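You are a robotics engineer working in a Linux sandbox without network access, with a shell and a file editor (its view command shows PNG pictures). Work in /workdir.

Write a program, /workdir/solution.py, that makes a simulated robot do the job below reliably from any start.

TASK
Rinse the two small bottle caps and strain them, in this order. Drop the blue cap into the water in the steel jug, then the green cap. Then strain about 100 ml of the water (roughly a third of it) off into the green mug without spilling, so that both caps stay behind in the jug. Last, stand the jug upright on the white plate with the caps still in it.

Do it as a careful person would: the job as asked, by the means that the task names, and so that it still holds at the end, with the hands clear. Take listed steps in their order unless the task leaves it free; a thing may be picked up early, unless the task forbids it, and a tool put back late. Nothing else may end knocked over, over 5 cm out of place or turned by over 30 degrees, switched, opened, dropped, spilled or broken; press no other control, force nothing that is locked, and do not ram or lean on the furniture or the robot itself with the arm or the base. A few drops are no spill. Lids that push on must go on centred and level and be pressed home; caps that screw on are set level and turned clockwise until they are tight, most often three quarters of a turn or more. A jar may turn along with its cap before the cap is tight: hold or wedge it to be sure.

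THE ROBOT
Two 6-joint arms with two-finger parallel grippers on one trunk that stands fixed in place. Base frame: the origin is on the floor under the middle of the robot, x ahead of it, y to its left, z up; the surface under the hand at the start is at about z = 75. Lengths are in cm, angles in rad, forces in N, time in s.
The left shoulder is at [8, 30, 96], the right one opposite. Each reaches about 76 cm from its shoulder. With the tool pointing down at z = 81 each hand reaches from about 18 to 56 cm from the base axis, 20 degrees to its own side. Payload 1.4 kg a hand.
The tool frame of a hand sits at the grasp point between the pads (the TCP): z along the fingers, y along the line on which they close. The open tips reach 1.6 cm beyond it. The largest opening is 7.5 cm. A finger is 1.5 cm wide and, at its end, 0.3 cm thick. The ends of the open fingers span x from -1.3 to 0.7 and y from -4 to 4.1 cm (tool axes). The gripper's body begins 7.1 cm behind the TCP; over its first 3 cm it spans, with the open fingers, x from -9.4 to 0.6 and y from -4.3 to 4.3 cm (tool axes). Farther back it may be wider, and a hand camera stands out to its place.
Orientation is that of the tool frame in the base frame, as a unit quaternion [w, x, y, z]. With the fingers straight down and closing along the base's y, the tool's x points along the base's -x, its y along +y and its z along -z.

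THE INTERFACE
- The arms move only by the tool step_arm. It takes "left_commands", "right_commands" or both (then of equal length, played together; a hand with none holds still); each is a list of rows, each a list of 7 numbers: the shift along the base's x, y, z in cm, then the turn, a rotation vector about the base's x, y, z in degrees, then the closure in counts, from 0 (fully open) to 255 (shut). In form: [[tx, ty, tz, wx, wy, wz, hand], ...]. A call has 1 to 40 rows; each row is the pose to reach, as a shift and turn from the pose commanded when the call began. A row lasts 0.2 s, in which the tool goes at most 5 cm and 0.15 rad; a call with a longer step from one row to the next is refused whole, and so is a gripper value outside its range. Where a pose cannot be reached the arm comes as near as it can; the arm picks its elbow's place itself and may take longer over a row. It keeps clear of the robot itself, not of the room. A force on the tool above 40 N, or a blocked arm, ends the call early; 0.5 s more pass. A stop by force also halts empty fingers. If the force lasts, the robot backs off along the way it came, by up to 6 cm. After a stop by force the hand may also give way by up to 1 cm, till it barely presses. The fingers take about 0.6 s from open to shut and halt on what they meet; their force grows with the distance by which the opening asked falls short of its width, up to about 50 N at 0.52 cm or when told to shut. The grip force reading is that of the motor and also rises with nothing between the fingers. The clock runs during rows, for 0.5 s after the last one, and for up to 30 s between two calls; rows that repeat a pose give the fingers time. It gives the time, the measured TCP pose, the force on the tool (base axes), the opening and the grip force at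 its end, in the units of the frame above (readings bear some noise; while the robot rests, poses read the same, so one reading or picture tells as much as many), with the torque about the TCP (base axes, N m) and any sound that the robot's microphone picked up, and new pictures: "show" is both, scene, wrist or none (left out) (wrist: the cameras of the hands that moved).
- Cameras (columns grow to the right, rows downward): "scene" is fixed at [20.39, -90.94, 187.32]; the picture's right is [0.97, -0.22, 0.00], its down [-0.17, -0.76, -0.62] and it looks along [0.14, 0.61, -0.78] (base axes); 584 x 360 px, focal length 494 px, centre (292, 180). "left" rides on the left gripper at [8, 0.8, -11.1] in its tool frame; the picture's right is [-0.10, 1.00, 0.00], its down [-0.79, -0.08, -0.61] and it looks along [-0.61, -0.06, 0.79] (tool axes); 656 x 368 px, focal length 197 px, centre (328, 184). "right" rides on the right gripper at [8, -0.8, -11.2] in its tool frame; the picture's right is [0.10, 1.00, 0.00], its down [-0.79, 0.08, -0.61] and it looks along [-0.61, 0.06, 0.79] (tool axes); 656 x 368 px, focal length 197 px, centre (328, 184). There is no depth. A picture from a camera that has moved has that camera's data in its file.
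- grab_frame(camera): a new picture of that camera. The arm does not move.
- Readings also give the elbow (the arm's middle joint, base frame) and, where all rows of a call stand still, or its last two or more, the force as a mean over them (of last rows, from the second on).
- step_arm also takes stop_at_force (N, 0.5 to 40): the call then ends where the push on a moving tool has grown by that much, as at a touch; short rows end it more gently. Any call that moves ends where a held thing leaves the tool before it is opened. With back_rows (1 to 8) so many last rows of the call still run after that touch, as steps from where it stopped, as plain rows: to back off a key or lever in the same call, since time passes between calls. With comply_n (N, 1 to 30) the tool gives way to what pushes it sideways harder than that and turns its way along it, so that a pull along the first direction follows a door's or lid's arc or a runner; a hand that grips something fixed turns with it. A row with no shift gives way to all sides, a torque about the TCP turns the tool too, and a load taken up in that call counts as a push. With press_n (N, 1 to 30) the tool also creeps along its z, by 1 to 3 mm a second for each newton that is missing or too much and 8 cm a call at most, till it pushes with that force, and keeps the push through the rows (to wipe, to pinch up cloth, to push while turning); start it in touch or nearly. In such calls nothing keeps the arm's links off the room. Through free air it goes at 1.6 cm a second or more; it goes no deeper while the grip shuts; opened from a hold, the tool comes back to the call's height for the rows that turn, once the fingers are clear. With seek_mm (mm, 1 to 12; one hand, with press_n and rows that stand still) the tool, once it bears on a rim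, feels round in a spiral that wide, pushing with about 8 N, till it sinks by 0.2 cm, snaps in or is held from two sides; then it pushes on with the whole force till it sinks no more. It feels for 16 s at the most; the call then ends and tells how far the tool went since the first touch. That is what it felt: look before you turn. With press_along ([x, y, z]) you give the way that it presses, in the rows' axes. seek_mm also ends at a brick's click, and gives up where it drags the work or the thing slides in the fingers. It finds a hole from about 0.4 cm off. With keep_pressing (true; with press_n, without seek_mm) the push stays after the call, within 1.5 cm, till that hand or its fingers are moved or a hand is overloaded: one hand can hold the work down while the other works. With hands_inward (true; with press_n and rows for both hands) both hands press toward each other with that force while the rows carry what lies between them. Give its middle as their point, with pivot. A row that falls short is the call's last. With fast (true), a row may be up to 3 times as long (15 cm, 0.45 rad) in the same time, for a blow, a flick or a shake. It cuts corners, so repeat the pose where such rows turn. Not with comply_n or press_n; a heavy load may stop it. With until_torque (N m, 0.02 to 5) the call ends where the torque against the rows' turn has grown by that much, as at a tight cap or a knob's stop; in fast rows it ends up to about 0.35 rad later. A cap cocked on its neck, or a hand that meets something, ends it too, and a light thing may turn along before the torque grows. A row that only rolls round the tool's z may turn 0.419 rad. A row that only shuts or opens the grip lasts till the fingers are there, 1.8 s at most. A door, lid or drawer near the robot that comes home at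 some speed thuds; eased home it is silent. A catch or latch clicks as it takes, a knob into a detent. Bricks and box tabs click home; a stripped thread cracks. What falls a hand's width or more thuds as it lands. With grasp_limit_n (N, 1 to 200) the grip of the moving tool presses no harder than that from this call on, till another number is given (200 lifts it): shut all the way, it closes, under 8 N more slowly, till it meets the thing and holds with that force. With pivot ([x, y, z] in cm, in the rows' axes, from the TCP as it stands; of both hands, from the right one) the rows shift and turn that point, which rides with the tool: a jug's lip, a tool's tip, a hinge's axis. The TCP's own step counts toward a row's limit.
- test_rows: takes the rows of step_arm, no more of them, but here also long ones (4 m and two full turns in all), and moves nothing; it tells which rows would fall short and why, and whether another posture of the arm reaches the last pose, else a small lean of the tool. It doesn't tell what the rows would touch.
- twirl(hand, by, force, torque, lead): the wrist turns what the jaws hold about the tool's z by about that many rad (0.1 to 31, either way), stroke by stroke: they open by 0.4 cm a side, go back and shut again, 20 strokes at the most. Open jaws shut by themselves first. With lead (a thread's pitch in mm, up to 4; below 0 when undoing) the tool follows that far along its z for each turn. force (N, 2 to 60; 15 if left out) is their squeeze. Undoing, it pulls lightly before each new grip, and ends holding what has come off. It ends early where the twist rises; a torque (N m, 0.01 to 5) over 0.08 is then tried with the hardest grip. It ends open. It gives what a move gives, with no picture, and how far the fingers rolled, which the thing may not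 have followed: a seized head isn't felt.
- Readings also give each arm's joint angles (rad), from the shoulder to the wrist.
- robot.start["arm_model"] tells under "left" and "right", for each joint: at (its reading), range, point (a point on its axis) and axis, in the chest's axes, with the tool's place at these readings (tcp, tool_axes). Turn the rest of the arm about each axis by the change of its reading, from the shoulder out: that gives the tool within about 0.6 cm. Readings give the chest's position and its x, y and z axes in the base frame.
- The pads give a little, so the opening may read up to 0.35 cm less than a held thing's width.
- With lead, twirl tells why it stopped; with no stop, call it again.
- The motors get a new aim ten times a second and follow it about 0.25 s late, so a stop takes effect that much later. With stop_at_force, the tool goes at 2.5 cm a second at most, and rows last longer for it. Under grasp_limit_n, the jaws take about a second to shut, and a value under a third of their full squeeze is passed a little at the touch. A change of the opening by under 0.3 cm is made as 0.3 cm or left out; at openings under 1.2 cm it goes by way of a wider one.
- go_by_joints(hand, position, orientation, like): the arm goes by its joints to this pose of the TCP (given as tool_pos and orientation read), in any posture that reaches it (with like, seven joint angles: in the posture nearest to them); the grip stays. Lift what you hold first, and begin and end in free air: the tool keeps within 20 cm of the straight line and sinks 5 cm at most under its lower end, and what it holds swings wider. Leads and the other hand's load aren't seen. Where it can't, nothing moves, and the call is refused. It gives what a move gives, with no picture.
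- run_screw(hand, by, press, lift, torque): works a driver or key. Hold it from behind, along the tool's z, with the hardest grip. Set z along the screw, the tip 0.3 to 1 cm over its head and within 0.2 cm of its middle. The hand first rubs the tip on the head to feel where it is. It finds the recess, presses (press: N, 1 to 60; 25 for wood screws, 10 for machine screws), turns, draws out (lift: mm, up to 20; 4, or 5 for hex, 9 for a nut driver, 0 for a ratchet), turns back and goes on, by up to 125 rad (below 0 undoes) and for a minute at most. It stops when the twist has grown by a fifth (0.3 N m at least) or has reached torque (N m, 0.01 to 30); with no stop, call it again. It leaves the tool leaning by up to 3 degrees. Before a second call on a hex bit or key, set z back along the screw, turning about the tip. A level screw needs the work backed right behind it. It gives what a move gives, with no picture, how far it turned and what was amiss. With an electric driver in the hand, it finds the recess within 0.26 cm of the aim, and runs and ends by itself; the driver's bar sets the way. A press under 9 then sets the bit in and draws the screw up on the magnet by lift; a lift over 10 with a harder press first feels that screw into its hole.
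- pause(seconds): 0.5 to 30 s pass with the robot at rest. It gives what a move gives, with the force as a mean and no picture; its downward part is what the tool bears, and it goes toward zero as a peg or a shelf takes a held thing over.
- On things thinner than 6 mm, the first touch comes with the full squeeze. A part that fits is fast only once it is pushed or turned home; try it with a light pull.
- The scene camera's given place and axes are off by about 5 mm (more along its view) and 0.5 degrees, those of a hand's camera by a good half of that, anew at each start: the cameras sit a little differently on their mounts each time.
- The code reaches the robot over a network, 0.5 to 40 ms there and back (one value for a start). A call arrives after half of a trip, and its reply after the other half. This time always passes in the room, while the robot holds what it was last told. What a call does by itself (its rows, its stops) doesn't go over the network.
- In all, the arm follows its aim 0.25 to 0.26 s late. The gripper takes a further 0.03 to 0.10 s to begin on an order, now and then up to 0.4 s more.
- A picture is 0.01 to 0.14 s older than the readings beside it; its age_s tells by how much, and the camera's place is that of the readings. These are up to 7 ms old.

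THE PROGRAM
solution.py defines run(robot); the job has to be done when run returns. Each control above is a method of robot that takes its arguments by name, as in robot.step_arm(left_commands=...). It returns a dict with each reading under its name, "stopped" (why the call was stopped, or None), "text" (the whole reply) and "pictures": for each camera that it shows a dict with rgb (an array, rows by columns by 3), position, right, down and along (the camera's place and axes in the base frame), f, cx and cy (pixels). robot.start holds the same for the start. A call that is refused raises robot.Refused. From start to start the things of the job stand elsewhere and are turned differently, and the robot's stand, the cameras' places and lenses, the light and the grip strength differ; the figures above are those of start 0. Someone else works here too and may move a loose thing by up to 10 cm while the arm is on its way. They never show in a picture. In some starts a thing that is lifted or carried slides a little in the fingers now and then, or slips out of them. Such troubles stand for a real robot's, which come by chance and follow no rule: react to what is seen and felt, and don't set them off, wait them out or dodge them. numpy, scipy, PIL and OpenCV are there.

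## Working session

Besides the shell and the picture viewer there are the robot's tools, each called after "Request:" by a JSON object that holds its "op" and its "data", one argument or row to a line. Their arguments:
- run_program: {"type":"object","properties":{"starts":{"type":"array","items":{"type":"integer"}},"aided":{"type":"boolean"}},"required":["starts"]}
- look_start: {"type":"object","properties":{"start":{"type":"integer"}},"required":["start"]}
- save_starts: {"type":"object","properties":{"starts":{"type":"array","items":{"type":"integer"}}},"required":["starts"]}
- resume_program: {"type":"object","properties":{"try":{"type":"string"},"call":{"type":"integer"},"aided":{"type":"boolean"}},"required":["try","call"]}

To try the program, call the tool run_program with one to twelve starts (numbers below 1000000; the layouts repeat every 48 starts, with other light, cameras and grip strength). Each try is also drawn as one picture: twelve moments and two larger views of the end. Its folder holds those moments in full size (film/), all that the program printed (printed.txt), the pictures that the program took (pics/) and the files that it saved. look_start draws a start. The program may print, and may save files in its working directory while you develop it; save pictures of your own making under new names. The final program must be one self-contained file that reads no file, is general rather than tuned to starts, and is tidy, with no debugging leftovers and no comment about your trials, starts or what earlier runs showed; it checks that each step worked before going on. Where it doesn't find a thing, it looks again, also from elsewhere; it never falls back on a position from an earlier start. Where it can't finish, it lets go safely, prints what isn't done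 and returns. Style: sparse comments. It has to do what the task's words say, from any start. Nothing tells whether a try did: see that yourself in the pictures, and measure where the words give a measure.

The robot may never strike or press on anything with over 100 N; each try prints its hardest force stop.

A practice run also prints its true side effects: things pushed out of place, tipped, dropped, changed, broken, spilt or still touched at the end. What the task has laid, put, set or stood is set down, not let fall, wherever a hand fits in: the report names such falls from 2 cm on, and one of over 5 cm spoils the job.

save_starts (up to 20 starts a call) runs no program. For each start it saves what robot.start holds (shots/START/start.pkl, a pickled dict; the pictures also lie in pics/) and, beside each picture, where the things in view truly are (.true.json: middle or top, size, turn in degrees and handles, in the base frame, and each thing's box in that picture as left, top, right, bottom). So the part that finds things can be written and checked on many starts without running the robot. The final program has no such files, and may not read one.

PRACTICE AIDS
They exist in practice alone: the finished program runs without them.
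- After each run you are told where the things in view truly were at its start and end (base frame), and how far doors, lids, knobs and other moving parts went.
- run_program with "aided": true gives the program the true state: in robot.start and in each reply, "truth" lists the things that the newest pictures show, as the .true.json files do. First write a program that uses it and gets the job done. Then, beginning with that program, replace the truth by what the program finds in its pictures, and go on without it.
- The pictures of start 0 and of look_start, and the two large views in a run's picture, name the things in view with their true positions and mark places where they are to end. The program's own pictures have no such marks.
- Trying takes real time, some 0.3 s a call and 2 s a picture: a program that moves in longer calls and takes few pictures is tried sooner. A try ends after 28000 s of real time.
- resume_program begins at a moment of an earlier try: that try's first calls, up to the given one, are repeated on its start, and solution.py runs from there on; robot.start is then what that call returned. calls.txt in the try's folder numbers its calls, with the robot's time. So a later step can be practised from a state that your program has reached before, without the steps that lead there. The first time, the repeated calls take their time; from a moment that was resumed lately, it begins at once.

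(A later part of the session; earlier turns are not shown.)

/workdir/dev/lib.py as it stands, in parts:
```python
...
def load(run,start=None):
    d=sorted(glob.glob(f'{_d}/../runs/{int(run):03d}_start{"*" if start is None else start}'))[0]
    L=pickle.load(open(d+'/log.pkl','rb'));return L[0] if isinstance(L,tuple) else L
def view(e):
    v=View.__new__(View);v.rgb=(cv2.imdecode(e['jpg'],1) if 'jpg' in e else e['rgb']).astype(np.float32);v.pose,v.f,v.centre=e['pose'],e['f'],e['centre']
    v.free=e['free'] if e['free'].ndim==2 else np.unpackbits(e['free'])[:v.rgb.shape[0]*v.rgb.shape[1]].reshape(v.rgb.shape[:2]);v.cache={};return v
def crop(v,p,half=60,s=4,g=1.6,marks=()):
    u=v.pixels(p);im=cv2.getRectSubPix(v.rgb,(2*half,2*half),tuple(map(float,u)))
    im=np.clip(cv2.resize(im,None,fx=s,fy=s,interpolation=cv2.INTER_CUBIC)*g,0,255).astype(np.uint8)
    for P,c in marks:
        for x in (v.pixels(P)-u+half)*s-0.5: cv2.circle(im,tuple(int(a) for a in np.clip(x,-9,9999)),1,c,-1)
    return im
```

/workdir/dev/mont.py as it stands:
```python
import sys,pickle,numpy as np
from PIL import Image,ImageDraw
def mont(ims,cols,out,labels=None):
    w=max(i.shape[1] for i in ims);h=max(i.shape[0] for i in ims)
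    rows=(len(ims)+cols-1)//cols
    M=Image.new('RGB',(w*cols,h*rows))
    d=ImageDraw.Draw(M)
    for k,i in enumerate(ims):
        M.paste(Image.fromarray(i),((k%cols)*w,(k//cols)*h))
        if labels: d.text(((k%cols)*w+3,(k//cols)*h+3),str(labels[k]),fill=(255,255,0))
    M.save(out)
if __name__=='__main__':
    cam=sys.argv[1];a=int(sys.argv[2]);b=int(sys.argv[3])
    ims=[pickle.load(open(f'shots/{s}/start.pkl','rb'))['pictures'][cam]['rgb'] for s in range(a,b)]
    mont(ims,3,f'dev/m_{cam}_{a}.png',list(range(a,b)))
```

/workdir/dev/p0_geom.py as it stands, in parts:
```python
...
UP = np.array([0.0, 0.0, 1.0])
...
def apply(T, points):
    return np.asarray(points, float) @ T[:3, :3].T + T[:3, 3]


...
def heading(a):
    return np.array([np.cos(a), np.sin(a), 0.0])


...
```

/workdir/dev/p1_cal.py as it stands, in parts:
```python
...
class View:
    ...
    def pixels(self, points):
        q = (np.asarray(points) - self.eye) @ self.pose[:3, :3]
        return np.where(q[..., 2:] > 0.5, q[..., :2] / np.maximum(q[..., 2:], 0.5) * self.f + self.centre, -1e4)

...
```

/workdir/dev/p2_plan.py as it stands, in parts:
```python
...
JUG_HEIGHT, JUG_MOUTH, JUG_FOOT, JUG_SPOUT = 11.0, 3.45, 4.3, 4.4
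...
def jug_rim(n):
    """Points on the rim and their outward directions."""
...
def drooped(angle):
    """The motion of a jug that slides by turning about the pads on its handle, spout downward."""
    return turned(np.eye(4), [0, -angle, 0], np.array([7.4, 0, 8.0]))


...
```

```bash
cd /workdir; grep -v -e " hang " -e " off " runs/020_start20/printed.txt | cut -c1-170
```

```text
  6    11s   19r    find [0] blue 0.85 [52.68 10.43] [0.78 0.43 0.  ]
  6    11s   19r    find [0] green 0.85 [ 46.75 -10.68] [0.85 0.32 0.  ]
  6    11s   19r    find [0] mug 0.58 [ 68.97 -24.08] [1.04 0.3  1.78]
  6    11s   19r    find [0] plate 0.72 [83.56 26.56] [ 0.76  0.56 -0.  ]
  6    11s   19r    find [0] jug 0.89 [63.5  -3.81] [ 0.76  0.12 -0.21]
 40   119s  211r    find [0] blue 0.85 [51.58  9.41] [-0.32 -0.59  0.  ]
 40   119s  211r    find [0] green 0.85 [ 45.29 -11.54] [-0.61 -0.54  0.  ]
 40   119s  211r    find [0] mug 0.57 [ 67.28 -25.14] [-0.65 -0.76  1.67]
 40   119s  211r    find [0] plate 0.72 [82.61 24.95] [-0.19 -1.05 -0.  ]
 40   119s  211r    find [0] jug 0.89 [62.19 -4.92] [-0.55 -0.99 -1.71]
 40   119s  211r >> Cell  study jug
 42   126s  223r    find [18] jug 0.96 [62.19 -4.81] [-0.55 -0.88 -9.29]
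 42   126s  223r >> Cell  study mug
 44   131s  234r    find [19] mug 0.28 [ 67.14 -24.97] [-0.79 -0.59 -3.29]
 44   131s  234r >> Cell  study plate
 48   148s  259r    find [20] plate 0.56 [82.34 24.5 ] [-0.46 -1.5  -0.  ]
 48   148s  259r == dumped s1 at call 48
 49   148s  261r >> Cap blue pick
 55   168s  293r    find [23] blue 0.90 [51.42  9.31] [-0.48 -0.69  0.  ]
 57   171s  298r    find [24] blue 0.58 [51.58  9.52] [-0.32 -0.48  0.  ]
 61   178s  308r    shut right 3.08 12.1
 62   180s  313r >> Cap blue drop
 65   182s  320r    near [26] jug 0.83 hidden 0.00 [-0.23  0.27] [-0.79 -0.62 -9.29]
 71   190s  339r >> Cap blue in_jug
 71   190s  339r >> Cell  study jug
 73   196s  352r    find [27] jug 0.71 [62.61 -4.55] [-0.13 -0.62 -0.63]
 73   196s  352r    inside [27] blue 2.2 [62.3, -4.3, 76.0]
 74   196s  355r >> Cap green pick
 78   204s  371r    find [30] green 0.82 [ 45.12 -11.53] [-0.78 -0.53  0.  ]
 80   207s  378r    find [31] green 0.89 [ 45.2  -11.53] [-0.7  -0.53  0.  ]
 85   216s  393r    shut right 2.67 10.5
 86   218s  399r >> Cap green drop
 89   222s  410r    near [33] jug 0.83 hidden 0.00 [-0.39 -0.17] [-0.52 -0.79 -0.63]
 95   229s  425r >> Cap green in_jug
 95   229s  425r >> Cell  study jug
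 97   235s  439r    find [34] jug 0.75 [62.25 -4.89] [-0.49 -0.96 -0.84]
 97   235s  439r    inside [34] green 1.6 [65.3, -3.2, 76.8]
 97   235s  439r >> Cell  study jug
 99   238s  448r    find [35] jug 0.73 [62.2  -4.84] [-0.54 -0.91 -1.25]
 99   238s  448r    inside [35] green 1.2 [65.3, -3.2, 76.8]
100   238s  452r    find [34] green 0.00 [ 32.51 -24.22] [-32.79 -21.02   0.  ]
100   238s  452r    find [34] green 0.00 [ 15.31 -55.69] [-49.99 -52.49   0.  ]
100   238s  452r    find [35] green 0.00 [ 32.51 -24.22] [-32.79 -21.02   0.  ]
100   238s  452r    find [35] green 0.00 [65.71 17.81] [ 0.41 21.01  0.  ]
100   238s  452r    find [36] green 0.00 [ 44.38 -10.87] [-20.92  -7.67   0.  ]
100   238s  452r    find [36] green 0.00 [ 44.22 -10.51] [-21.08  -7.31   0.  ]
100   238s  452r == dumped s2 at call 100
100   238s  452r >> Jug  strain
101   238s  454r >> Cell  study jug
103   243s  464r    find [38] jug 0.89 [62.2  -4.78] [-0.54 -0.85 -1.71]
103   243s  464r plan pour_options right handle lean 55 at 0 None 0.5s
103   243s  464r >> Jug  take right
111   257s  503r    shut right 1.22 52.8
115   261s  524r >> Jug  carry
124   268s  567r    moved? [47, 48] mug False near 0.51 hidden 0.00 [0. 0.] [-0.79 -0.59 -3.29]
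124   268s  567r >> Jug  tip
124   268s  567r tip az -80 skew 34 rise 0.0 water 345 keep 250
132   276s  643r    moved? [50, 51] mug False near 0.63 hidden 0.00 [0. 0.] [-0.79 -0.59 -3.29]
144   296s  819r >> Jug  measure
144   296s  820r >> Jug  put_down
145   296s  822r >> Jug  carry
149   298s  833r >> Jug  set_down
157   309s  874r    after set_down true [59.1, -10.1, 80.5] yaw 142.0 tilt 0 (call 157) | believed [ 58.58 -10.81  80.5 ] yaw 140 tilt 0.0 None
157   309s  874r >> Cell  study mug
159   314s  887r    find [61] mug 0.47 [ 67.42 -24.73] [-0.51 -0.35 -4.5 ]
161   317s  895r    find [62] mug 0.45 [ 67.56 -24.84] [-0.37 -0.46 -3.84]
161   317s  895r    steps [62] peak 0.188 at 30 ml, from 1.0
163   322s  910r    find [63] mug 0.34 [ 67.11 -25.25] [-0.82 -0.87 -1.12]
163   322s  910r    steps [63] peak 0.123 at 28 ml, from 1.0
163   322s  910r MUG 28 kept 251 sum 279
164   322s  913r >> Cell  study jug
166   326s  920r    find [65] jug 0.83 [ 60.11 -11.95] [-0.45 -0.71 -0.49]
166   326s  921r plan pour_options right handle lean 65 at 0 None 0.4s
166   326s  921r >> Jug  take right
174   341s  957r    shut right 1.24 53.1
178   345s  979r >> Jug  carry
186   348s  998r    moved? [73, 74] mug False near 0.52 hidden 0.00 [0. 0.] [-0.82 -0.87 -1.12]
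186   348s  998r >> Jug  tip
186   348s  998r tip az -70 skew 24 rise 0.0 water 251 keep 183
192   356s 1053r    moved? [76, 77] mug False near 0.56 hidden 0.00 [0. 0.] [-0.82 -0.87 -1.12]
203   375s 1217r >> Jug  measure
203   375s 1218r >> Jug  put_down
204   375s 1221r >> Jug  carry
210   378s 1238r >> Jug  set_down
218   390s 1282r    after set_down true [59.5, -14.4, 80.5] yaw 140.0 tilt 0 (call 218) | believed [ 58.58 -14.81  80.5 ] yaw 140 tilt 0.0 None
218   390s 1282r >> Cell  study mug
220   397s 1304r    find [87] mug 0.21 [ 67.19 -24.97] [-0.74 -0.59 -4.91]
222   399s 1311r    find [88] mug 0.22 [ 67.14 -24.88] [-0.79 -0.49 -5.41]
222   399s 1311r    steps [88] peak 0.190 at 75 ml, from 1.0
224   403s 1323r    find [89] mug 0.32 [ 67.17 -25.19] [-0.76 -0.81 -0.26]
224   403s 1323r    steps [89] peak 0.100 at 77 ml, from 1.0
224   403s 1323r MUG 77 kept 183 sum 260
225   403s 1326r >> Cell  study jug
227   407s 1337r    find [91] jug 0.87 [ 60.33 -16.2 ] [-0.59 -0.61  0.18]
227   407s 1338r plan pour_options right handle lean 55 at 0 None 0.5s
227   407s 1338r >> Jug  take right
236   423s 1385r    shut right 1.19 52.9
240   427s 1407r >> Jug  carry
248   431s 1432r    moved? [99, 100] mug False near 0.47 hidden 0.00 [0. 0.] [-0.76 -0.81 -0.26]
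248   431s 1432r >> Jug  tip
248   431s 1432r tip az -80 skew 34 rise 0.0 water 183 keep 161
256   441s 1508r    moved? [102, 103] mug False near 0.60 hidden 0.01 [0. 0.] [-0.76 -0.81 -0.26]
267   458s 1660r >> Jug  measure
267   458s 1660r >> Jug  put_down
268   458s 1664r >> Jug  carry
272   460s 1678r >> Jug  set_down
282   474s 1745r    after set_down true [59.5, -14.6, 80.5] yaw 140.0 tilt 0 (call 282) | believed [ 58.58 -14.81  80.5 ] yaw 140 tilt 0.0 None
282   474s 1745r >> Cell  study mug
284   480s 1769r    find [113] mug 0.22 [ 67.22 -24.98] [-0.71 -0.6  -3.8 ]
286   483s 1779r    find [114] mug 0.20 [ 67.23 -24.94] [-0.7  -0.56 -5.37]
286   483s 1779r    steps [114] peak 0.180 at 83 ml, from 1.0
288   487s 1792r    find [115] mug 0.29 [ 66.98 -25.22] [-0.95 -0.84 -2.  ]
288   487s 1792r    steps [115] peak 0.112 at 87 ml, from 1.0
288   487s 1792r MUG 87 kept 162 sum 250
289   487s 1796r >> Cell  study jug
291   491s 1808r    find [117] jug 0.87 [ 60.33 -16.48] [-0.59 -0.7  -0.46]
291   491s 1808r plan pour_options right handle lean 65 at 0 None 0.5s
291   491s 1808r >> Jug  take right
299   507s 1853r    shut right 1.24 52.6
305   513s 1879r >> Jug  carry
311   514s 1892r    moved? [125, 126] mug False near 0.55 hidden 0.00 [0. 0.] [-0.95 -0.84 -2.  ]
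311   514s 1892r >> Jug  tip
311   514s 1892r tip az -70 skew 24 rise 0.0 water 162 keep 150
319   525s 1967r    moved? [128, 129] mug False near 0.60 hidden 0.00 [0. 0.] [-0.95 -0.84 -2.  ]
332   544s 2088r >> Jug  measure
332   544s 2088r >> Jug  put_down
333   544s 2090r >> Jug  carry
337   546s 2100r >> Jug  set_down
345   557s 2143r    after set_down true [59.2, -10.2, 80.5] yaw 140.0 tilt 0 (call 345) | believed [ 58.58 -10.81  80.5 ] yaw 140 tilt 0.0 None
345   557s 2143r >> Cell  study mug
347   562s 2157r    find [139] mug 0.47 [ 67.36 -24.8 ] [-0.57 -0.42 -4.5 ]
349   566s 2166r    find [140] mug 0.43 [ 67.55 -24.8 ] [-0.38 -0.42 -3.54]
349   566s 2166r    steps [140] peak 0.162 at 131 ml, from 1.0
351   572s 2179r    find [141] mug 0.33 [ 66.97 -25.09] [-0.96 -0.71 -1.58]
351   572s 2179r    steps [141] peak 0.124 at 131 ml, from 1.0
351   572s 2179r MUG 130 kept 153 sum 282
351   572s 2179r about 130 ml are in the mug
351   572s 2179r >> Jug  serve
352   572s 2182r >> Cell  study jug
354   576s 2190r    find [143] jug 0.84 [ 60.12 -12.12] [-0.49 -0.74 -0.12]
354   576s 2190r plan plate_options left handle lean 65 at 0 None 0.1s
355   584s 2204r >> Jug  take left
362   598s 2236r    shut left 1.24 53.5
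367   603s 2257r >> Jug  carry
376   612s 2296r >> Jug  set_down
384   624s 2332r    after set_down true [80.9, 25.5, 81.1] yaw 177.0 tilt 0 (call 384) | believed [80.5  24.63 81.1 ] yaw 176 tilt 0.0 None
384   624s 2332r >> Cell  study jug
386   631s 2345r    find [154] jug 0.76 [83.28 23.88] [ 0.53 -1.53 -1.95]
387   631s 2347r    moved? [154, 155] plate False near 0.75 hidden 0.10 [0. 0.] [-0.46 -1.5  -0.  ]
388   640s 2358r done
388   640s 2358r == dumped s9 at call 388
```

```bash
cd /workdir; for s in 2 20 9 11; do echo == $s; awk '/tip az/{p=1} /Jug  measure/{p=0} p||/MUG/' runs/020_start$s/printed.txt | cut -c1-150; done
```

```text
== 2
149   303s  697r tip az -80 skew 24 rise 0.0 water 345 keep 250
150   307s  722r    off right [-0.24 -0.27 -0.66] 1.2 deg load 0.48
151   307s  724r    hang 58 seen -0.2 droop 0.0 tilt 31.8 true 32 [1.59 0.34 0.01]
153   309s  740r    hang 59 seen -0.2 droop 0.0 tilt 37.8 true 38 [1.54 0.25 0.05]
154   309s  742r    moved? [59, 60] mug False near 0.57 hidden 0.00 [0. 0.] [1.64 0.2  2.54]
156   314s  783r    hang 61 seen -0.2 droop 0.0 tilt 52.2 true 52 [1.62 0.2  0.19]
161   321s  852r    hang 62 seen -0.2 droop 0.0 tilt 55.4 true 55 [1.57 0.33 0.14]
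164   326s  895r    hang 63 seen -0.1 droop 0.0 tilt 20.1 true 20 [ 1.56  0.31 -0.01]
166   330s  914r    off right [-0.22 -0.37 -0.66] 1.1 deg load 0.48
168   331s  919r    hang 64 seen -0.0 droop 0.0 tilt 0.3 true 1 [ 1.68  0.38 -0.05]
190   377s 1080r MUG 27 kept 250 sum 276
217   427s 1237r tip az -80 skew 24 rise 0.0 water 250 keep 180
219   431s 1270r    hang 85 seen 1.1 droop 1.3 tilt 41.4 true 40 [ 1.61  0.17 -0.23]
224   436s 1308r    hang 86 seen 1.1 droop 1.3 tilt 48.6 true 47 [ 1.57  0.34 -0.28]
225   436s 1310r    moved? [86, 87] mug False near 0.54 hidden 0.00 [0. 0.] [1.7  0.18 1.95]
227   440s 1346r    hang 88 seen 1.1 droop 1.3 tilt 59.7 true 58 [ 1.57  0.31 -0.14]
230   445s 1393r    hang 89 seen 1.1 droop 1.3 tilt 63.2 true 62 [ 1.64  0.32 -0.18]
232   452s 1444r    off right [-0.11 -0.03  0.62] 0.7 deg load 0.45
233   452s 1446r    hang 90 seen 1.2 droop 1.3 tilt 20.0 true 19 [ 1.61  0.16 -0.22]
235   454s 1466r    hang 91 seen 1.3 droop 1.3 tilt 0.4 true 1 [ 1.78  0.26 -0.19]
258   502s 1671r MUG 88 kept 179 sum 267
284   552s 1849r tip az -80 skew 24 rise 0.0 water 179 keep 167
285   558s 1881r    off right [-0.02 -0.22 -0.74] 1.2 deg load 0.39
286   558s 1882r    hang 112 seen 14.1 droop 14.6 tilt 50.6 true 39 [1.37 0.46 0.48]
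291   562s 1912r    hang 113 seen 14.0 droop 14.6 tilt 57.1 true 45 [1.24 0.47 0.49]
292   562s 1914r    moved? [113, 114] mug False near 0.58 hidden 0.00 [0. 0.] [1.72 0.14 1.16]
294   565s 1928r    hang 115 seen 13.9 droop 14.6 tilt 61.4 true 49 [1.28 0.54 0.51]
298   571s 1956r    hang 116 seen 13.9 droop 14.6 tilt 64.8 true 53 [1.4  0.33 0.61]
301   577s 1997r    hang 117 seen 14.7 droop 14.6 tilt 20.8 true 10 [1.2  0.69 0.19]
303   580s 2009r    hang 118 seen 14.6 droop 14.6 tilt 0.1 true 12 [1.33 0.78 0.  ]
307   594s 2060r MUG 87 kept 164 sum 251
347   671s 2287r tip az -80 skew 24 rise 0.0 water 164 keep 152
349   676s 2316r    hang 137 seen 0.2 droop 0.0 tilt 52.4 true 52 [ 1.65  0.09 -0.14]
352   679s 2333r    hang 138 seen 0.2 droop 0.0 tilt 58.6 true 59 [ 1.7   0.11 -0.23]
353   679s 2335r    moved? [138, 139] mug False near 0.63 hidden 0.00 [0. 0.] [ 1.58  0.14 -0.26]
354   682s 2350r    off right [-0.02  0.04  0.61] 0.5 deg load 0.39
355   682s 2351r    hang 140 seen 0.2 droop 0.0 tilt 63.0 true 63 [ 1.65  0.1  -0.13]
360   688s 2402r    hang 141 seen 0.2 droop 0.0 tilt 66.4 true 66 [ 1.63  0.16 -0.09]
362   695s 2442r    off right [0.03 0.1  0.62] 0.8 deg load 0.39
363   695s 2444r    hang 142 seen 0.4 droop 0.0 tilt 20.0 true 20 [ 1.63  0.15 -0.12]
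365   698s 2460r    hang 143 seen 2.7 droop 2.7 tilt 2.8 true 2 [ 1.7   0.32 -0.06]
388   745s 2608r MUG 132 kept 151 sum 283
== 20
124   268s  567r tip az -80 skew 34 rise 0.0 water 345 keep 250
125   272s  596r    off right [ 0.    0.04 -0.79] 0.8 deg load 0.48
126   272s  598r    hang 49 seen -3.7 droop -3.6 tilt 31.4 true 35 [-0.61 -1.04  0.43]
131   276s  642r    hang 50 seen -3.7 droop -3.6 tilt 37.9 true 41 [-0.59 -1.08  0.4 ]
132   276s  643r    moved? [50, 51] mug False near 0.63 hidden 0.00 [0. 0.] [-0.79 -0.59 -3.29]
134   281s  688r    hang 52 seen -3.7 droop -3.6 tilt 51.7 true 55 [-0.57 -1.18  0.29]
137   286s  743r    hang 53 seen -3.7 droop -3.6 tilt 55.3 true 58 [-0.51 -1.2   0.29]
139   292s  788r    off right [-0.02  0.23  0.77] 0.8 deg load 0.48
140   292s  790r    hang 54 seen -3.7 droop -3.6 tilt 20.1 true 23 [-0.53 -0.92  0.52]
144   296s  819r    hang 55 seen -3.6 droop -3.6 tilt 0.3 true 3 [-0.51 -0.8   0.54]
163   322s  910r MUG 28 kept 251 sum 279
186   348s  998r tip az -70 skew 24 rise 0.0 water 251 keep 183
188   353s 1028r    hang 75 seen 3.1 droop 3.5 tilt 41.3 true 41 [-0.89 -0.87  0.26]
191   356s 1051r    hang 76 seen 3.1 droop 3.5 tilt 48.1 true 48 [-1.07 -0.75  0.09]
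192   356s 1053r    moved? [76, 77] mug False near 0.56 hidden 0.00 [0. 0.] [-0.82 -0.87 -1.12]
194   360s 1094r    hang 78 seen 3.0 droop 3.5 tilt 59.8 true 59 [-1.   -0.84  0.16]
198   366s 1151r    hang 79 seen 2.9 droop 3.5 tilt 62.7 true 62 [-0.99 -0.8   0.26]
201   372s 1199r    hang 80 seen 3.1 droop 3.5 tilt 20.5 true 20 [-0.88 -0.72  0.09]
203   375s 1217r    hang 81 seen 3.5 droop 3.5 tilt 0.4 true 1 [-0.83 -0.72 -0.02]
224   403s 1323r MUG 77 kept 183 sum 260
248   431s 1432r tip az -80 skew 34 rise 0.0 water 183 keep 161
249   437s 1471r    off right [0.16 0.25 0.57] 0.9 deg load 0.40
250   437s 1473r    hang 101 seen 5.2 droop 5.4 tilt 50.3 true 49 [-0.89 -0.71  0.35]
255   441s 1506r    hang 102 seen 5.1 droop 5.4 tilt 56.8 true 56 [-0.93 -0.68  0.32]
256   441s 1508r    moved? [102, 103] mug False near 0.60 hidden 0.01 [0. 0.] [-0.76 -0.81 -0.26]
258   444s 1528r    hang 104 seen 5.1 droop 5.4 tilt 61.9 true 61 [-0.92 -0.8   0.3 ]
262   449s 1577r    hang 105 seen 5.0 droop 5.4 tilt 65.0 true 64 [-0.98 -0.74  0.32]
265   456s 1639r    hang 106 seen 5.3 droop 5.4 tilt 20.3 true 19 [-0.85 -0.57  0.16]
267   458s 1660r    hang 107 seen 5.5 droop 5.4 tilt 0.4 true 1 [-0.83 -0.49 -0.04]
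288   487s 1792r MUG 87 kept 162 sum 250
311   514s 1892r tip az -70 skew 24 rise 0.0 water 162 keep 150
313   520s 1933r    hang 127 seen -0.1 droop 0.0 tilt 52.2 true 52 [-0.87 -0.85  0.17]
318   525s 1965r    hang 128 seen -0.2 droop 0.0 tilt 58.9 true 59 [-0.69 -0.91  0.2 ]
319   525s 1967r    moved? [128, 129] mug False near 0.60 hidden 0.00 [0. 0.] [-0.95 -0.84 -2.  ]
321   527s 1983r    hang 130 seen -0.2 droop 0.0 tilt 63.3 true 63 [-0.73 -0.82  0.27]
327   534s 2035r    hang 131 seen -0.3 droop 0.0 tilt 66.2 true 66 [-0.48 -0.73  0.21]
330   541s 2072r    hang 132 seen -0.2 droop 0.0 tilt 20.3 true 20 [-0.79 -0.67  0.09]
332   544s 2088r    hang 133 seen 0.4 droop 0.0 tilt 0.2 true 0 [-0.68 -0.67  0.03]
351   572s 2179r MUG 130 kept 153 sum 282
== 9
161   336s  786r tip az 40 skew 0 rise 0.0 water 345 keep 250
163   340s  813r    hang 64 seen -1.3 droop -1.2 tilt 32.0 true 33 [-1.11  0.11  0.06]
165   341s  826r    hang 65 seen -1.3 droop -1.2 tilt 37.9 true 39 [-1.03  0.08  0.07]
166   341s  828r    moved? [65, 66] mug False near 0.57 hidden 0.06 [0. 0.] [-0.89  0.1   0.92]
168   346s  868r    hang 67 seen -1.2 droop -1.2 tilt 51.9 true 53 [-1.04  0.16  0.13]
172   352s  926r    hang 68 seen -1.1 droop -1.2 tilt 55.7 true 57 [-1.1   0.27  0.17]
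175   358s  969r    hang 69 seen -1.3 droop -1.2 tilt 20.5 true 22 [-1.05 -0.05  0.03]
177   360s  985r    hang 70 seen -1.2 droop -1.2 tilt 0.2 true 1 [-1.04  0.04 -0.03]
181   374s 1044r MUG 55 kept 247 sum 302
190   388s 1112r tip az 70 skew -12 rise 1.5 water 247 keep 204
192   393s 1145r    hang 79 seen -1.1 droop -1.2 tilt 43.0 true 44 [-0.99  0.21  0.04]
194   395s 1159r    hang 80 seen -1.1 droop -1.2 tilt 48.7 true 50 [-1.05  0.19  0.11]
195   395s 1161r    moved? [80, 81] mug False near 0.39 hidden 0.43 [0. 0.] [ -0.95   0.22 -62.17]
197   398s 1188r    hang 82 seen -0.7 droop -1.2 tilt 56.9 true 58 [-1.05  0.19  0.04]
202   405s 1249r    hang 83 seen -0.6 droop -1.2 tilt 60.5 true 62 [-0.98  0.29  0.13]
205   411s 1291r    hang 84 seen -1.1 droop -1.2 tilt 20.2 true 21 [-0.97  0.14 -0.  ]
207   414s 1310r    hang 85 seen -1.1 droop -1.2 tilt 0.3 true 1 [-0.88  0.14 -0.15]
211   428s 1370r MUG 104 kept 203 sum 307
== 11
147   310s  763r tip az 80 skew -34 rise 0.0 water 345 keep 250
148   314s  787r    off right [-0.03 -0.05 -0.77] 0.8 deg load 0.48
149   314s  789r    hang 58 seen -0.2 droop 0.0 tilt 31.8 true 32 [-0.81 -0.92  0.04]
153   318s  815r    hang 59 seen -0.2 droop 0.0 tilt 38.1 true 39 [-0.71 -1.01  0.01]
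154   318s  817r    moved? [59, 60] mug False near 0.57 hidden 0.00 [0. 0.] [-0.47 -0.67 -0.18]
156   323s  852r    hang 61 seen -0.1 droop 0.0 tilt 51.6 true 52 [-0.77 -0.86  0.01]
158   326s  877r    off right [-0.34 -0.08 -1.11] 1.5 deg load 0.48
159   327s  889r    off right [0.27 0.18 1.03] 1.4 deg load 0.48
162   331s  923r    hang 62 seen -0.1 droop 0.0 tilt 55.4 true 56 [-0.73 -0.9   0.04]
164   336s  961r    off right [ 0.02 -0.09  1.11] 1.1 deg load 0.48
165   336s  963r    hang 63 seen -0.1 droop 0.0 tilt 20.4 true 21 [-0.78 -0.93 -0.14]
168   341s  987r    off right [-0.14 -0.08 -0.64] 0.8 deg load 0.48
170   342s  993r    hang 64 seen 0.5 droop 0.0 tilt 0.1 true 1 [-0.84 -0.9  -0.29]
175   362s 1083r MUG 18 kept 250 sum 268
181   374s 1136r tip az 80 skew -34 rise 0.0 water 250 keep 172
183   379s 1171r    hang 71 seen 0.0 droop 0.0 tilt 42.3 true 43 [-0.8  -0.88  0.09]
184   380s 1182r    off right [ 0.05 -0.03  0.7 ] 0.6 deg load 0.48
186   381s 1190r    hang 72 seen 0.0 droop 0.0 tilt 48.5 true 49 [-0.78 -0.88  0.02]
187   381s 1192r    moved? [72, 73] mug False near 0.61 hidden 0.00 [0. 0.] [-0.45 -0.72  1.22]
189   386s 1230r    hang 74 seen -0.0 droop 0.0 tilt 60.4 true 61 [-0.67 -0.77  0.08]
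193   392s 1282r    hang 75 seen -0.0 droop 0.0 tilt 64.0 true 65 [-0.61 -0.82  0.22]
194   394s 1303r    off right [-0.05  0.08 -0.84] 1.1 deg load 0.48
195   398s 1329r    off right [-0.11  0.06  0.74] 1.0 deg load 0.48
196   398s 1331r    hang 76 seen -0.1 droop 0.0 tilt 20.1 true 21 [-0.84 -0.99 -0.03]
198   401s 1351r    hang 77 seen 1.1 droop 0.0 tilt 0.1 true 1 [-0.79 -1.08 -0.25]
203   422s 1440r MUG 104 kept 171 sum 275
```

```bash
cd /workdir; cat > dev/t57.py <<'E'
import sys;sys.path.insert(0,'dev')
from lib import *
run,st=map(int,sys.argv[1].split(':'));L=load(run,st);ims=[];lab=[]
for i in eval(sys.argv[2]):
    e=L[i];v=view(e)
    n=[n for n in e['notes'] if n[0]=='droop'][0]
    v.pose=n[1];a=n[3] if n[3] is not None else n[2]
    foot=np.array([heading(b)*JUG_FOOT for b in np.linspace(-1,1,15)])
    im=np.clip(v.rgb*1.4,0,255).astype(np.uint8)[:300,178:478];im=cv2.resize(im,None,fx=1.6,fy=1.6,interpolation=cv2.INTER_CUBIC)
    for P,c in((apply(drooped(a),foot),(255,0,0)),(apply(drooped(a),jug_rim(40)[0]),(255,255,0))):
        for u in (v.pixels(P)-[178,0]+.5)*1.6-.5: cv2.circle(im,tuple(int(x) for x in u),1,c,-1)
    ims.append(im);lab.append('%d %.1f t%s'%(i,np.degrees(a),e['truth']['jug']['tilt']))
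mont(ims,int(sys.argv[3]),'dev/v.png',lab)
E
grep " hang " runs/020_start2/printed.txt | sed -n '/hang 104/,/hang 113/p' | cut -c1-120;  grep " hang " runs/020_start20/printed.txt | head -12| cut -c1-120; python3 dev/t57.py 20:2 "[105,106,107,109,110,112]" 3
```

```text
112   257s  504r    hang 41 seen 0.0 droop 0.0 tilt 0.1 true 0 [-0.51 -0.82  0.15]
115   261s  524r    hang 42 seen -3.6 droop -3.6 tilt 3.5 true 1 [-0.53 -0.66  0.6 ]
116   261s  526r    hang 43 seen -3.6 droop -3.6 tilt 3.5 true 1 [-0.53 -0.66  0.6 ]
118   264s  540r    hang 44 seen -3.8 droop -3.6 tilt 0.5 true 4 [-0.39 -0.6   0.6 ]
120   267s  559r    hang 45 seen -3.6 droop -3.6 tilt 0.7 true 4 [-0.53 -0.79  0.45]
122   268s  565r    hang 46 seen -3.6 droop -3.6 tilt 0.3 true 3 [-0.54 -0.81  0.47]
123   268s  566r    hang 47 seen -3.6 droop -3.6 tilt 0.3 true 3 [-0.54 -0.81  0.37]
126   272s  598r    hang 49 seen -3.7 droop -3.6 tilt 31.4 true 35 [-0.61 -1.04  0.43]
131   276s  642r    hang 50 seen -3.7 droop -3.6 tilt 37.9 true 41 [-0.59 -1.08  0.4 ]
134   281s  688r    hang 52 seen -3.7 droop -3.6 tilt 51.7 true 55 [-0.57 -1.18  0.29]
137   286s  743r    hang 53 seen -3.7 droop -3.6 tilt 55.3 true 58 [-0.51 -1.2   0.29]
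140   292s  790r    hang 54 seen -3.7 droop -3.6 tilt 20.1 true 23 [-0.53 -0.92  0.52]
```

View /workdir/dev/v.png

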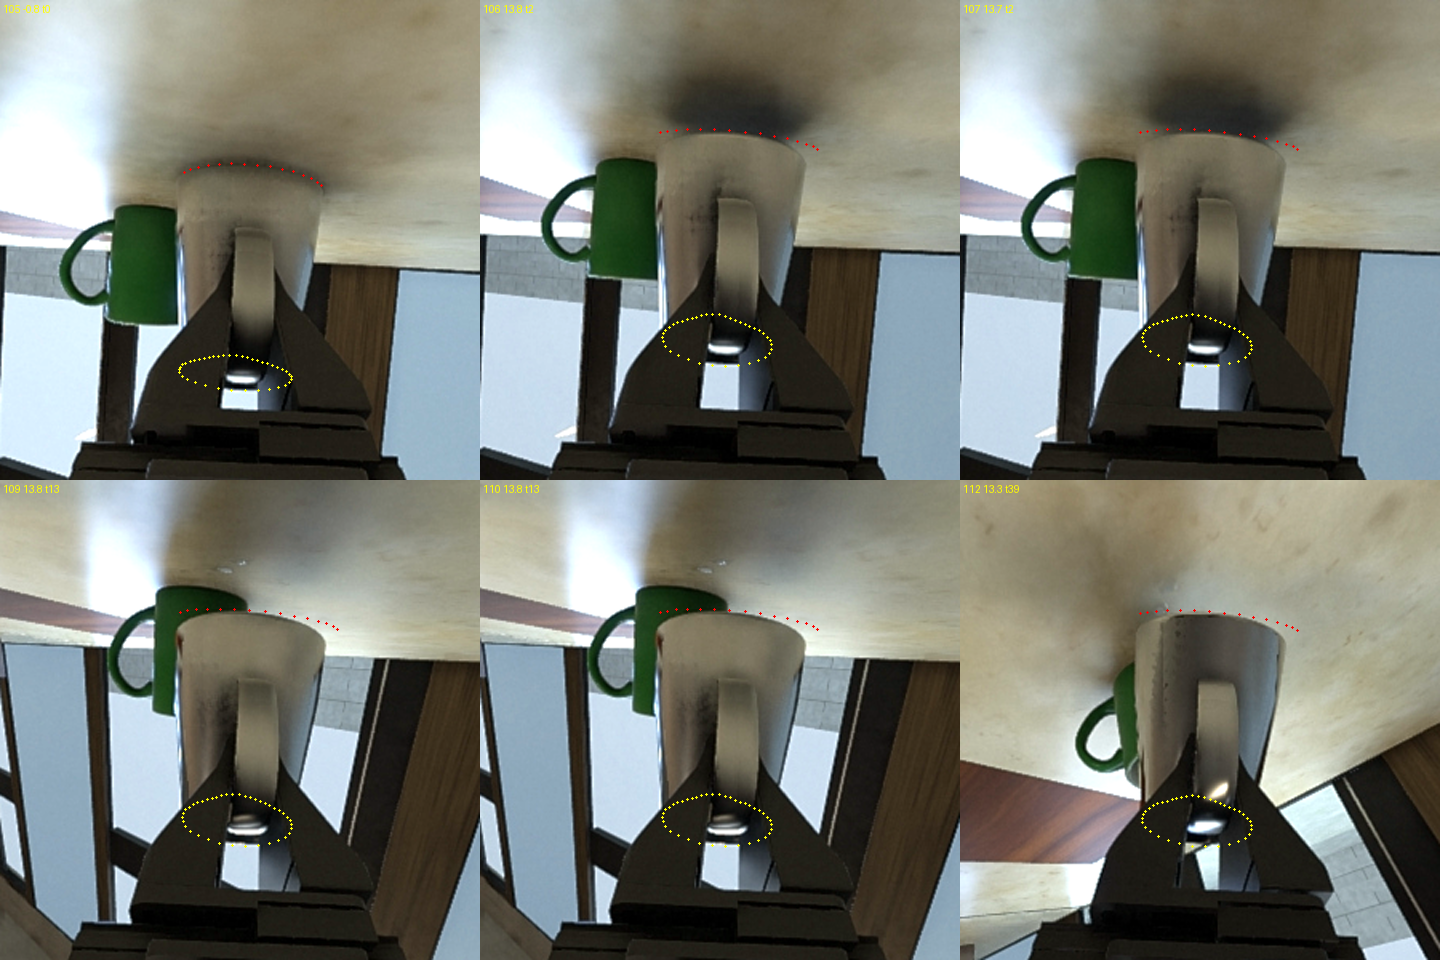

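```bash
cd /workdir; sed -n '/^263 /,/^292 /p' runs/020_start2/printed.txt | cut -c1-130
```

```text
263   526s 1736r >> Jug  take right
272   543s 1795r    shut right 1.18 52.7
273   543s 1797r    hang 105 seen 0.0 droop 0.0 tilt 0.1 true 0 [ 1.72  0.35 -0.01]
274   546s 1810r    off right [ 0.36 -0.09  0.59] 1.3 deg load 0.39
275   547s 1818r    off right [-0.33 -0.25 -0.76] 1.7 deg load 0.39
277   548s 1825r    hang 106 seen 14.6 droop 14.6 tilt 14.7 true 2 [1.14 0.61 0.03]
277   548s 1825r >> Jug  carry
278   548s 1828r    hang 107 seen 14.5 droop 14.6 tilt 14.7 true 2 [1.14 0.61 0.03]
279   551s 1840r    off right [-0.07  0.24  0.74] 0.7 deg load 0.39
280   551s 1841r    hang 108 seen 14.6 droop 14.6 tilt 0.6 true 12 [ 1.35  0.76 -0.06]
282   552s 1847r    hang 109 seen 14.6 droop 14.6 tilt 0.2 true 13 [ 1.22  0.81 -0.14]
283   552s 1848r    hang 110 seen 14.6 droop 14.6 tilt 0.2 true 13 [ 1.22  0.81 -0.14]
284   552s 1849r    moved? [110, 111] mug False near 0.49 hidden 0.00 [0. 0.] [1.72 0.14 1.16]
284   552s 1849r >> Jug  tip
284   552s 1849r tip az -80 skew 24 rise 0.0 water 179 keep 167
285   558s 1881r    off right [-0.02 -0.22 -0.74] 1.2 deg load 0.39
286   558s 1882r    hang 112 seen 14.1 droop 14.6 tilt 50.6 true 39 [1.37 0.46 0.48]
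291   562s 1912r    hang 113 seen 14.0 droop 14.6 tilt 57.1 true 45 [1.24 0.47 0.49]
292   562s 1914r    moved? [113, 114] mug False near 0.58 hidden 0.00 [0. 0.] [1.72 0.14 1.16]
```

```bash
cd /workdir; cat > dev/t58.py <<'E'
import sys;sys.path.insert(0,'dev')
from lib import *
ims=[];lab=[]
for run,st,i in eval(sys.argv[1]):
    e=load(run,st)[i];v=view(e)
    im=np.clip(v.rgb*1.3,0,255).astype(np.uint8)[65:255,270:400];im=cv2.resize(im,None,fx=2.9,fy=2.9,interpolation=cv2.INTER_CUBIC)
    ims.append(im[::-1,::-1].copy());lab.append('%d:%d t%s'%(st,i,e['truth']['jug']['tilt']))
mont(ims,int(sys.argv[2]),'dev/v.png',lab)
E
python3 dev/t58.py "[(20,20,41),(20,20,42),(20,20,50),(20,20,53),(20,9,63),(20,9,68),(20,11,57),(20,11,75)]" 4
```

```text
(no output)
```

View /workdir/dev/v.png

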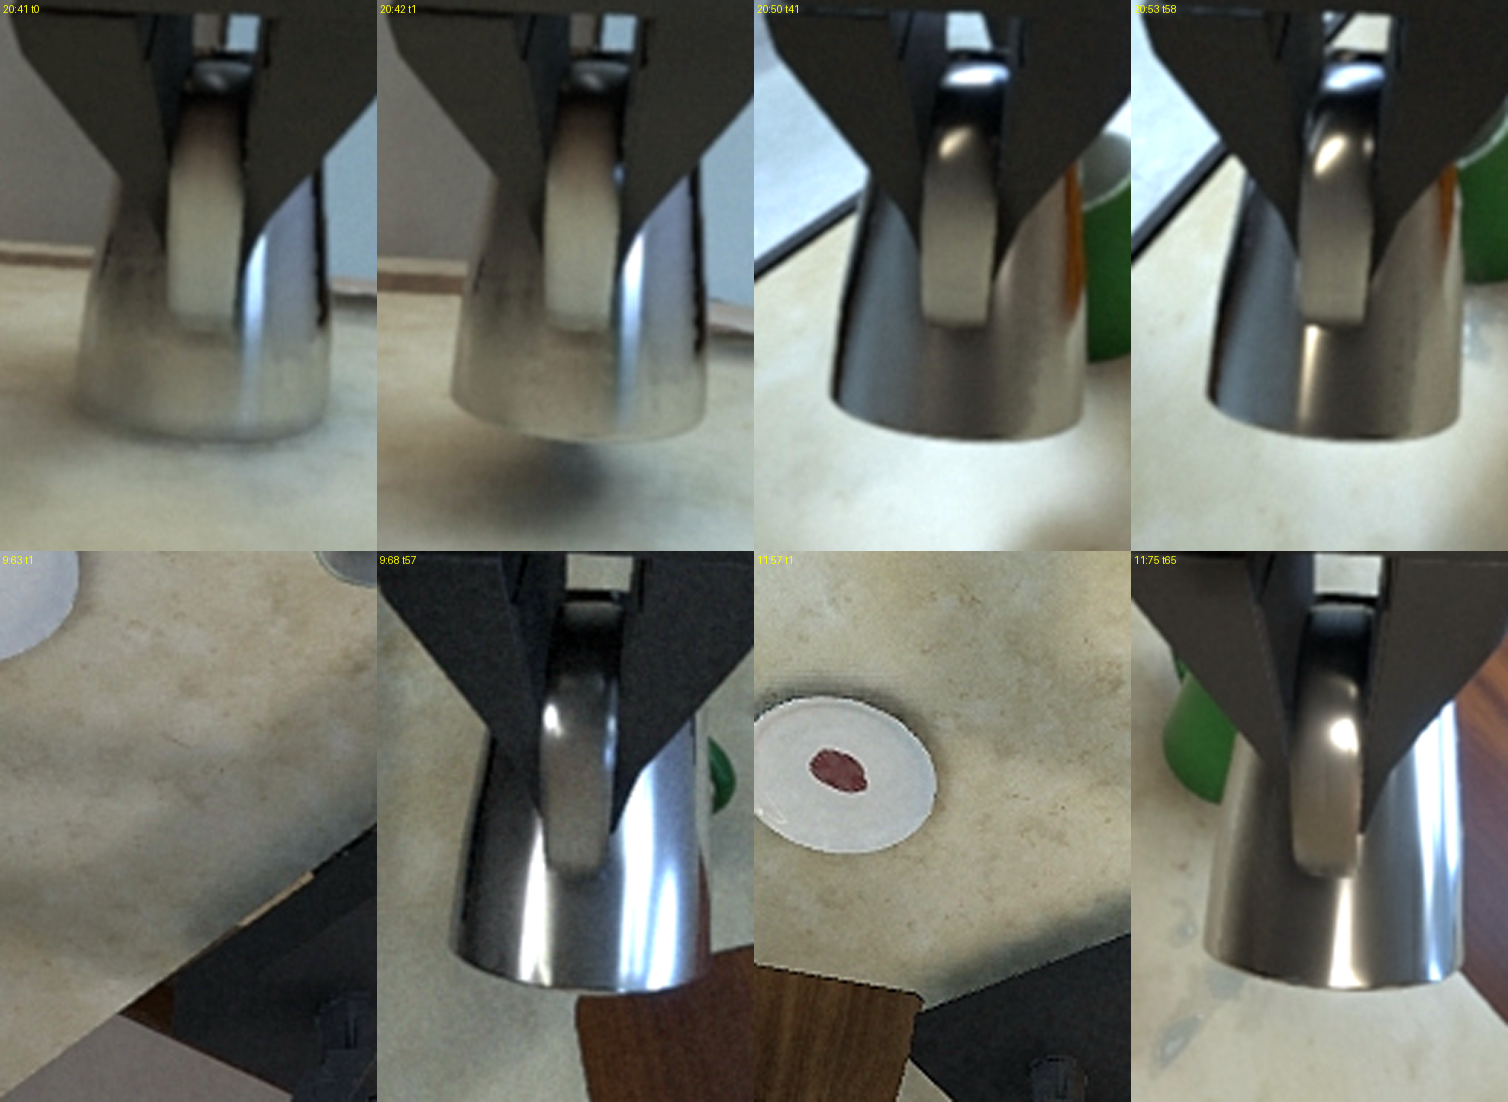

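```bash
cd /workdir; cat > dev/t59.py <<'E'
import sys;sys.path.insert(0,'dev')
from lib import *
ims=[];lab=[]
for run,st,i in eval(sys.argv[1]):
    e=load(run,st)[i];v=view(e)
    ims.append(crop(v,e['things']['mug'][:3,3]+UP*3,110,2.2,1.2));lab.append('%d:%d %s'%(st,i,e['tag']))
mont(ims,int(sys.argv[2]),'dev/v.png',lab)
E
python3 dev/t59.py "[(20,2,71),(20,2,150),(20,2,152),(20,20,61),(20,20,139),(20,20,141),(20,11,78),(20,11,79),(20,9,87)]" 3; ls runs/020_start20 runs/020_start20/film
```

```text
runs/020_start20:
calls.txt
film
film.png
log.pkl
pics
printed.txt
s1.pkl
s2.pkl
s9.pkl
solution.py

runs/020_start20/film:
00_0s.png
01_36s.png
02_90s.png
03_138s.png
04_189s.png
05_240s.png
06_323s.png
07_404s.png
08_465s.png
09_515s.png
10_594s.png
11_640s.png
```

View /workdir/dev/v.png

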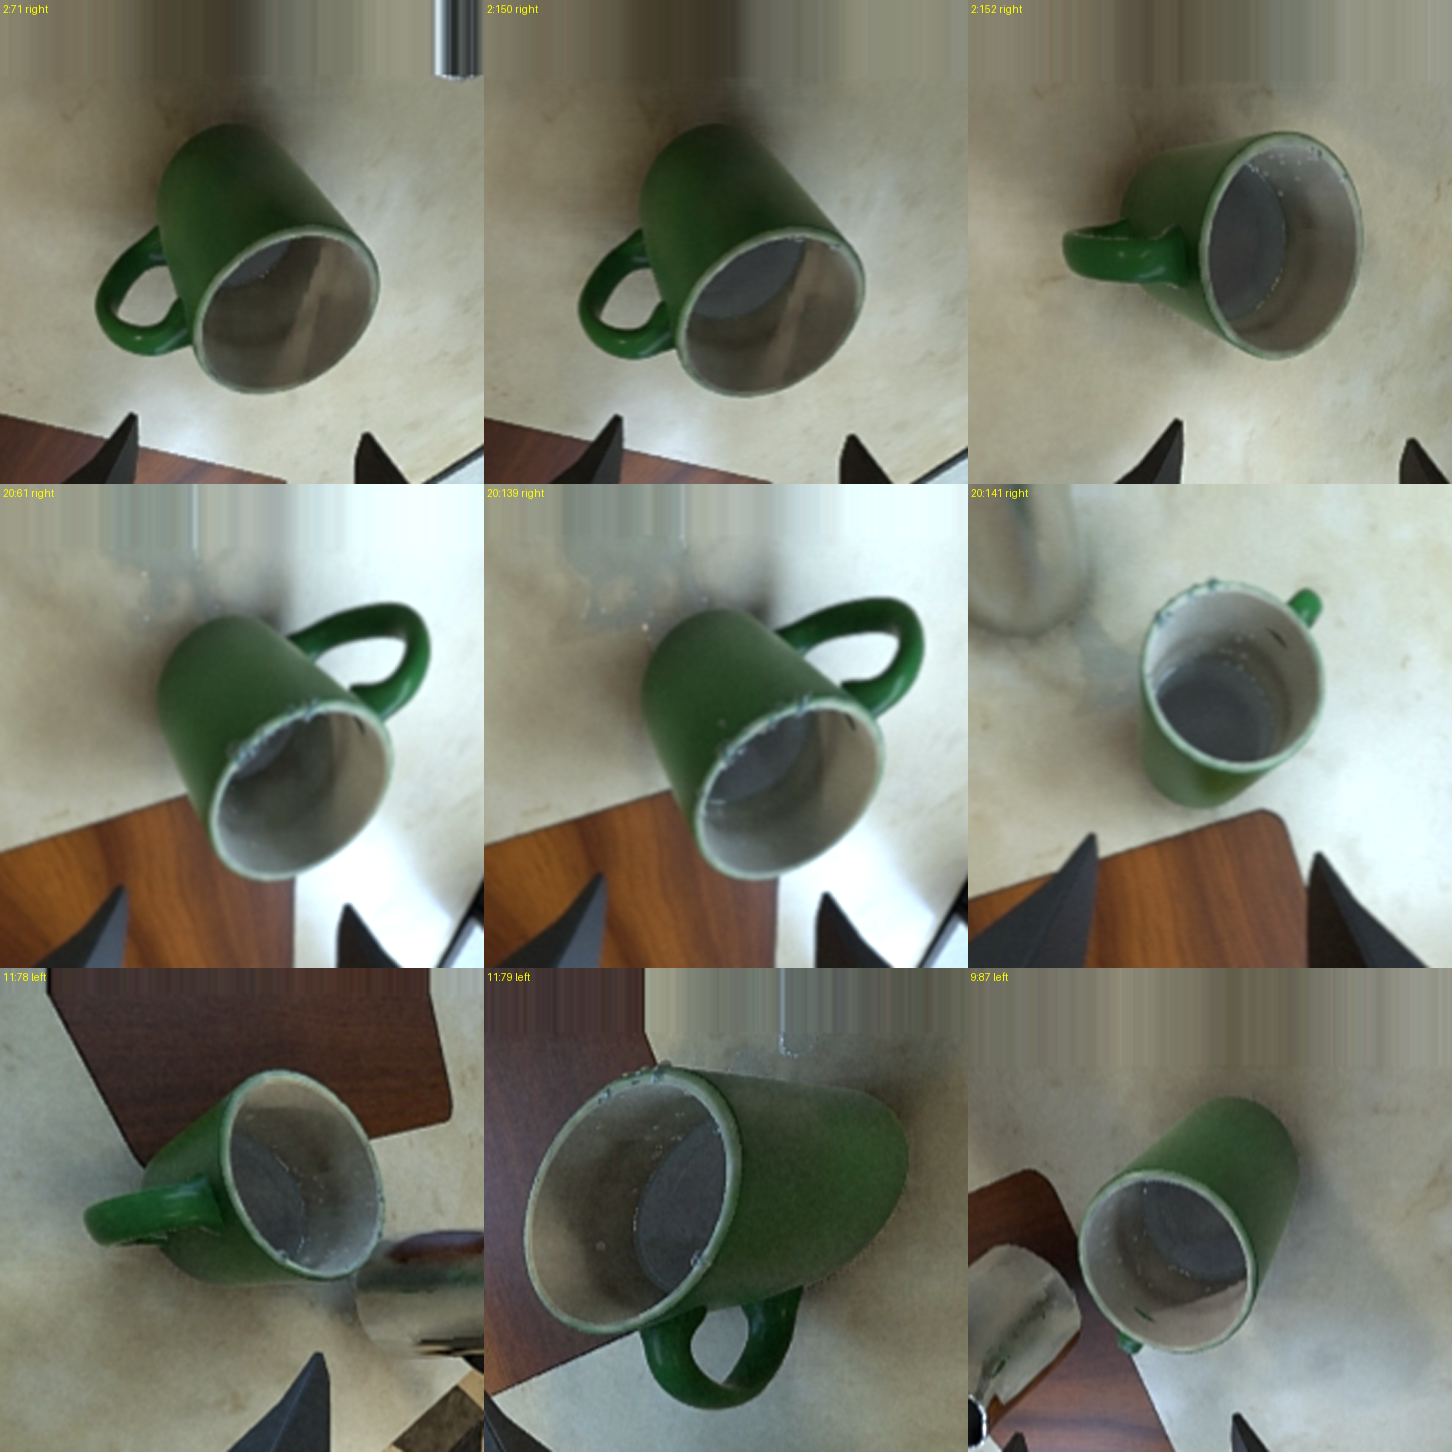

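```bash
cd /workdir; cat > dev/t60.py <<'E'
import sys;sys.path.insert(0,'dev')
from lib import *
ims=[];lab=[]
run,st=map(int,sys.argv[1].split(':'));L=load(run,st)
for i in eval(sys.argv[2]):
    e=L[i];v=view(e)
    im=np.clip(v.rgb*1.15,0,255).astype(np.uint8)[0:230,220:450];im=cv2.resize(im,None,fx=2,fy=2,interpolation=cv2.INTER_CUBIC)
    ims.append(im[::-1,::-1].copy());lab.append('%d:%d t%s'%(st,i,e['truth']['jug']['tilt']))
mont(ims,int(sys.argv[3]),'dev/v.png',lab)
E
python3 dev/t60.py 20:11 "[59,61,62,63,64,72,74,75,76]" 3
```

```text
(no output)
```

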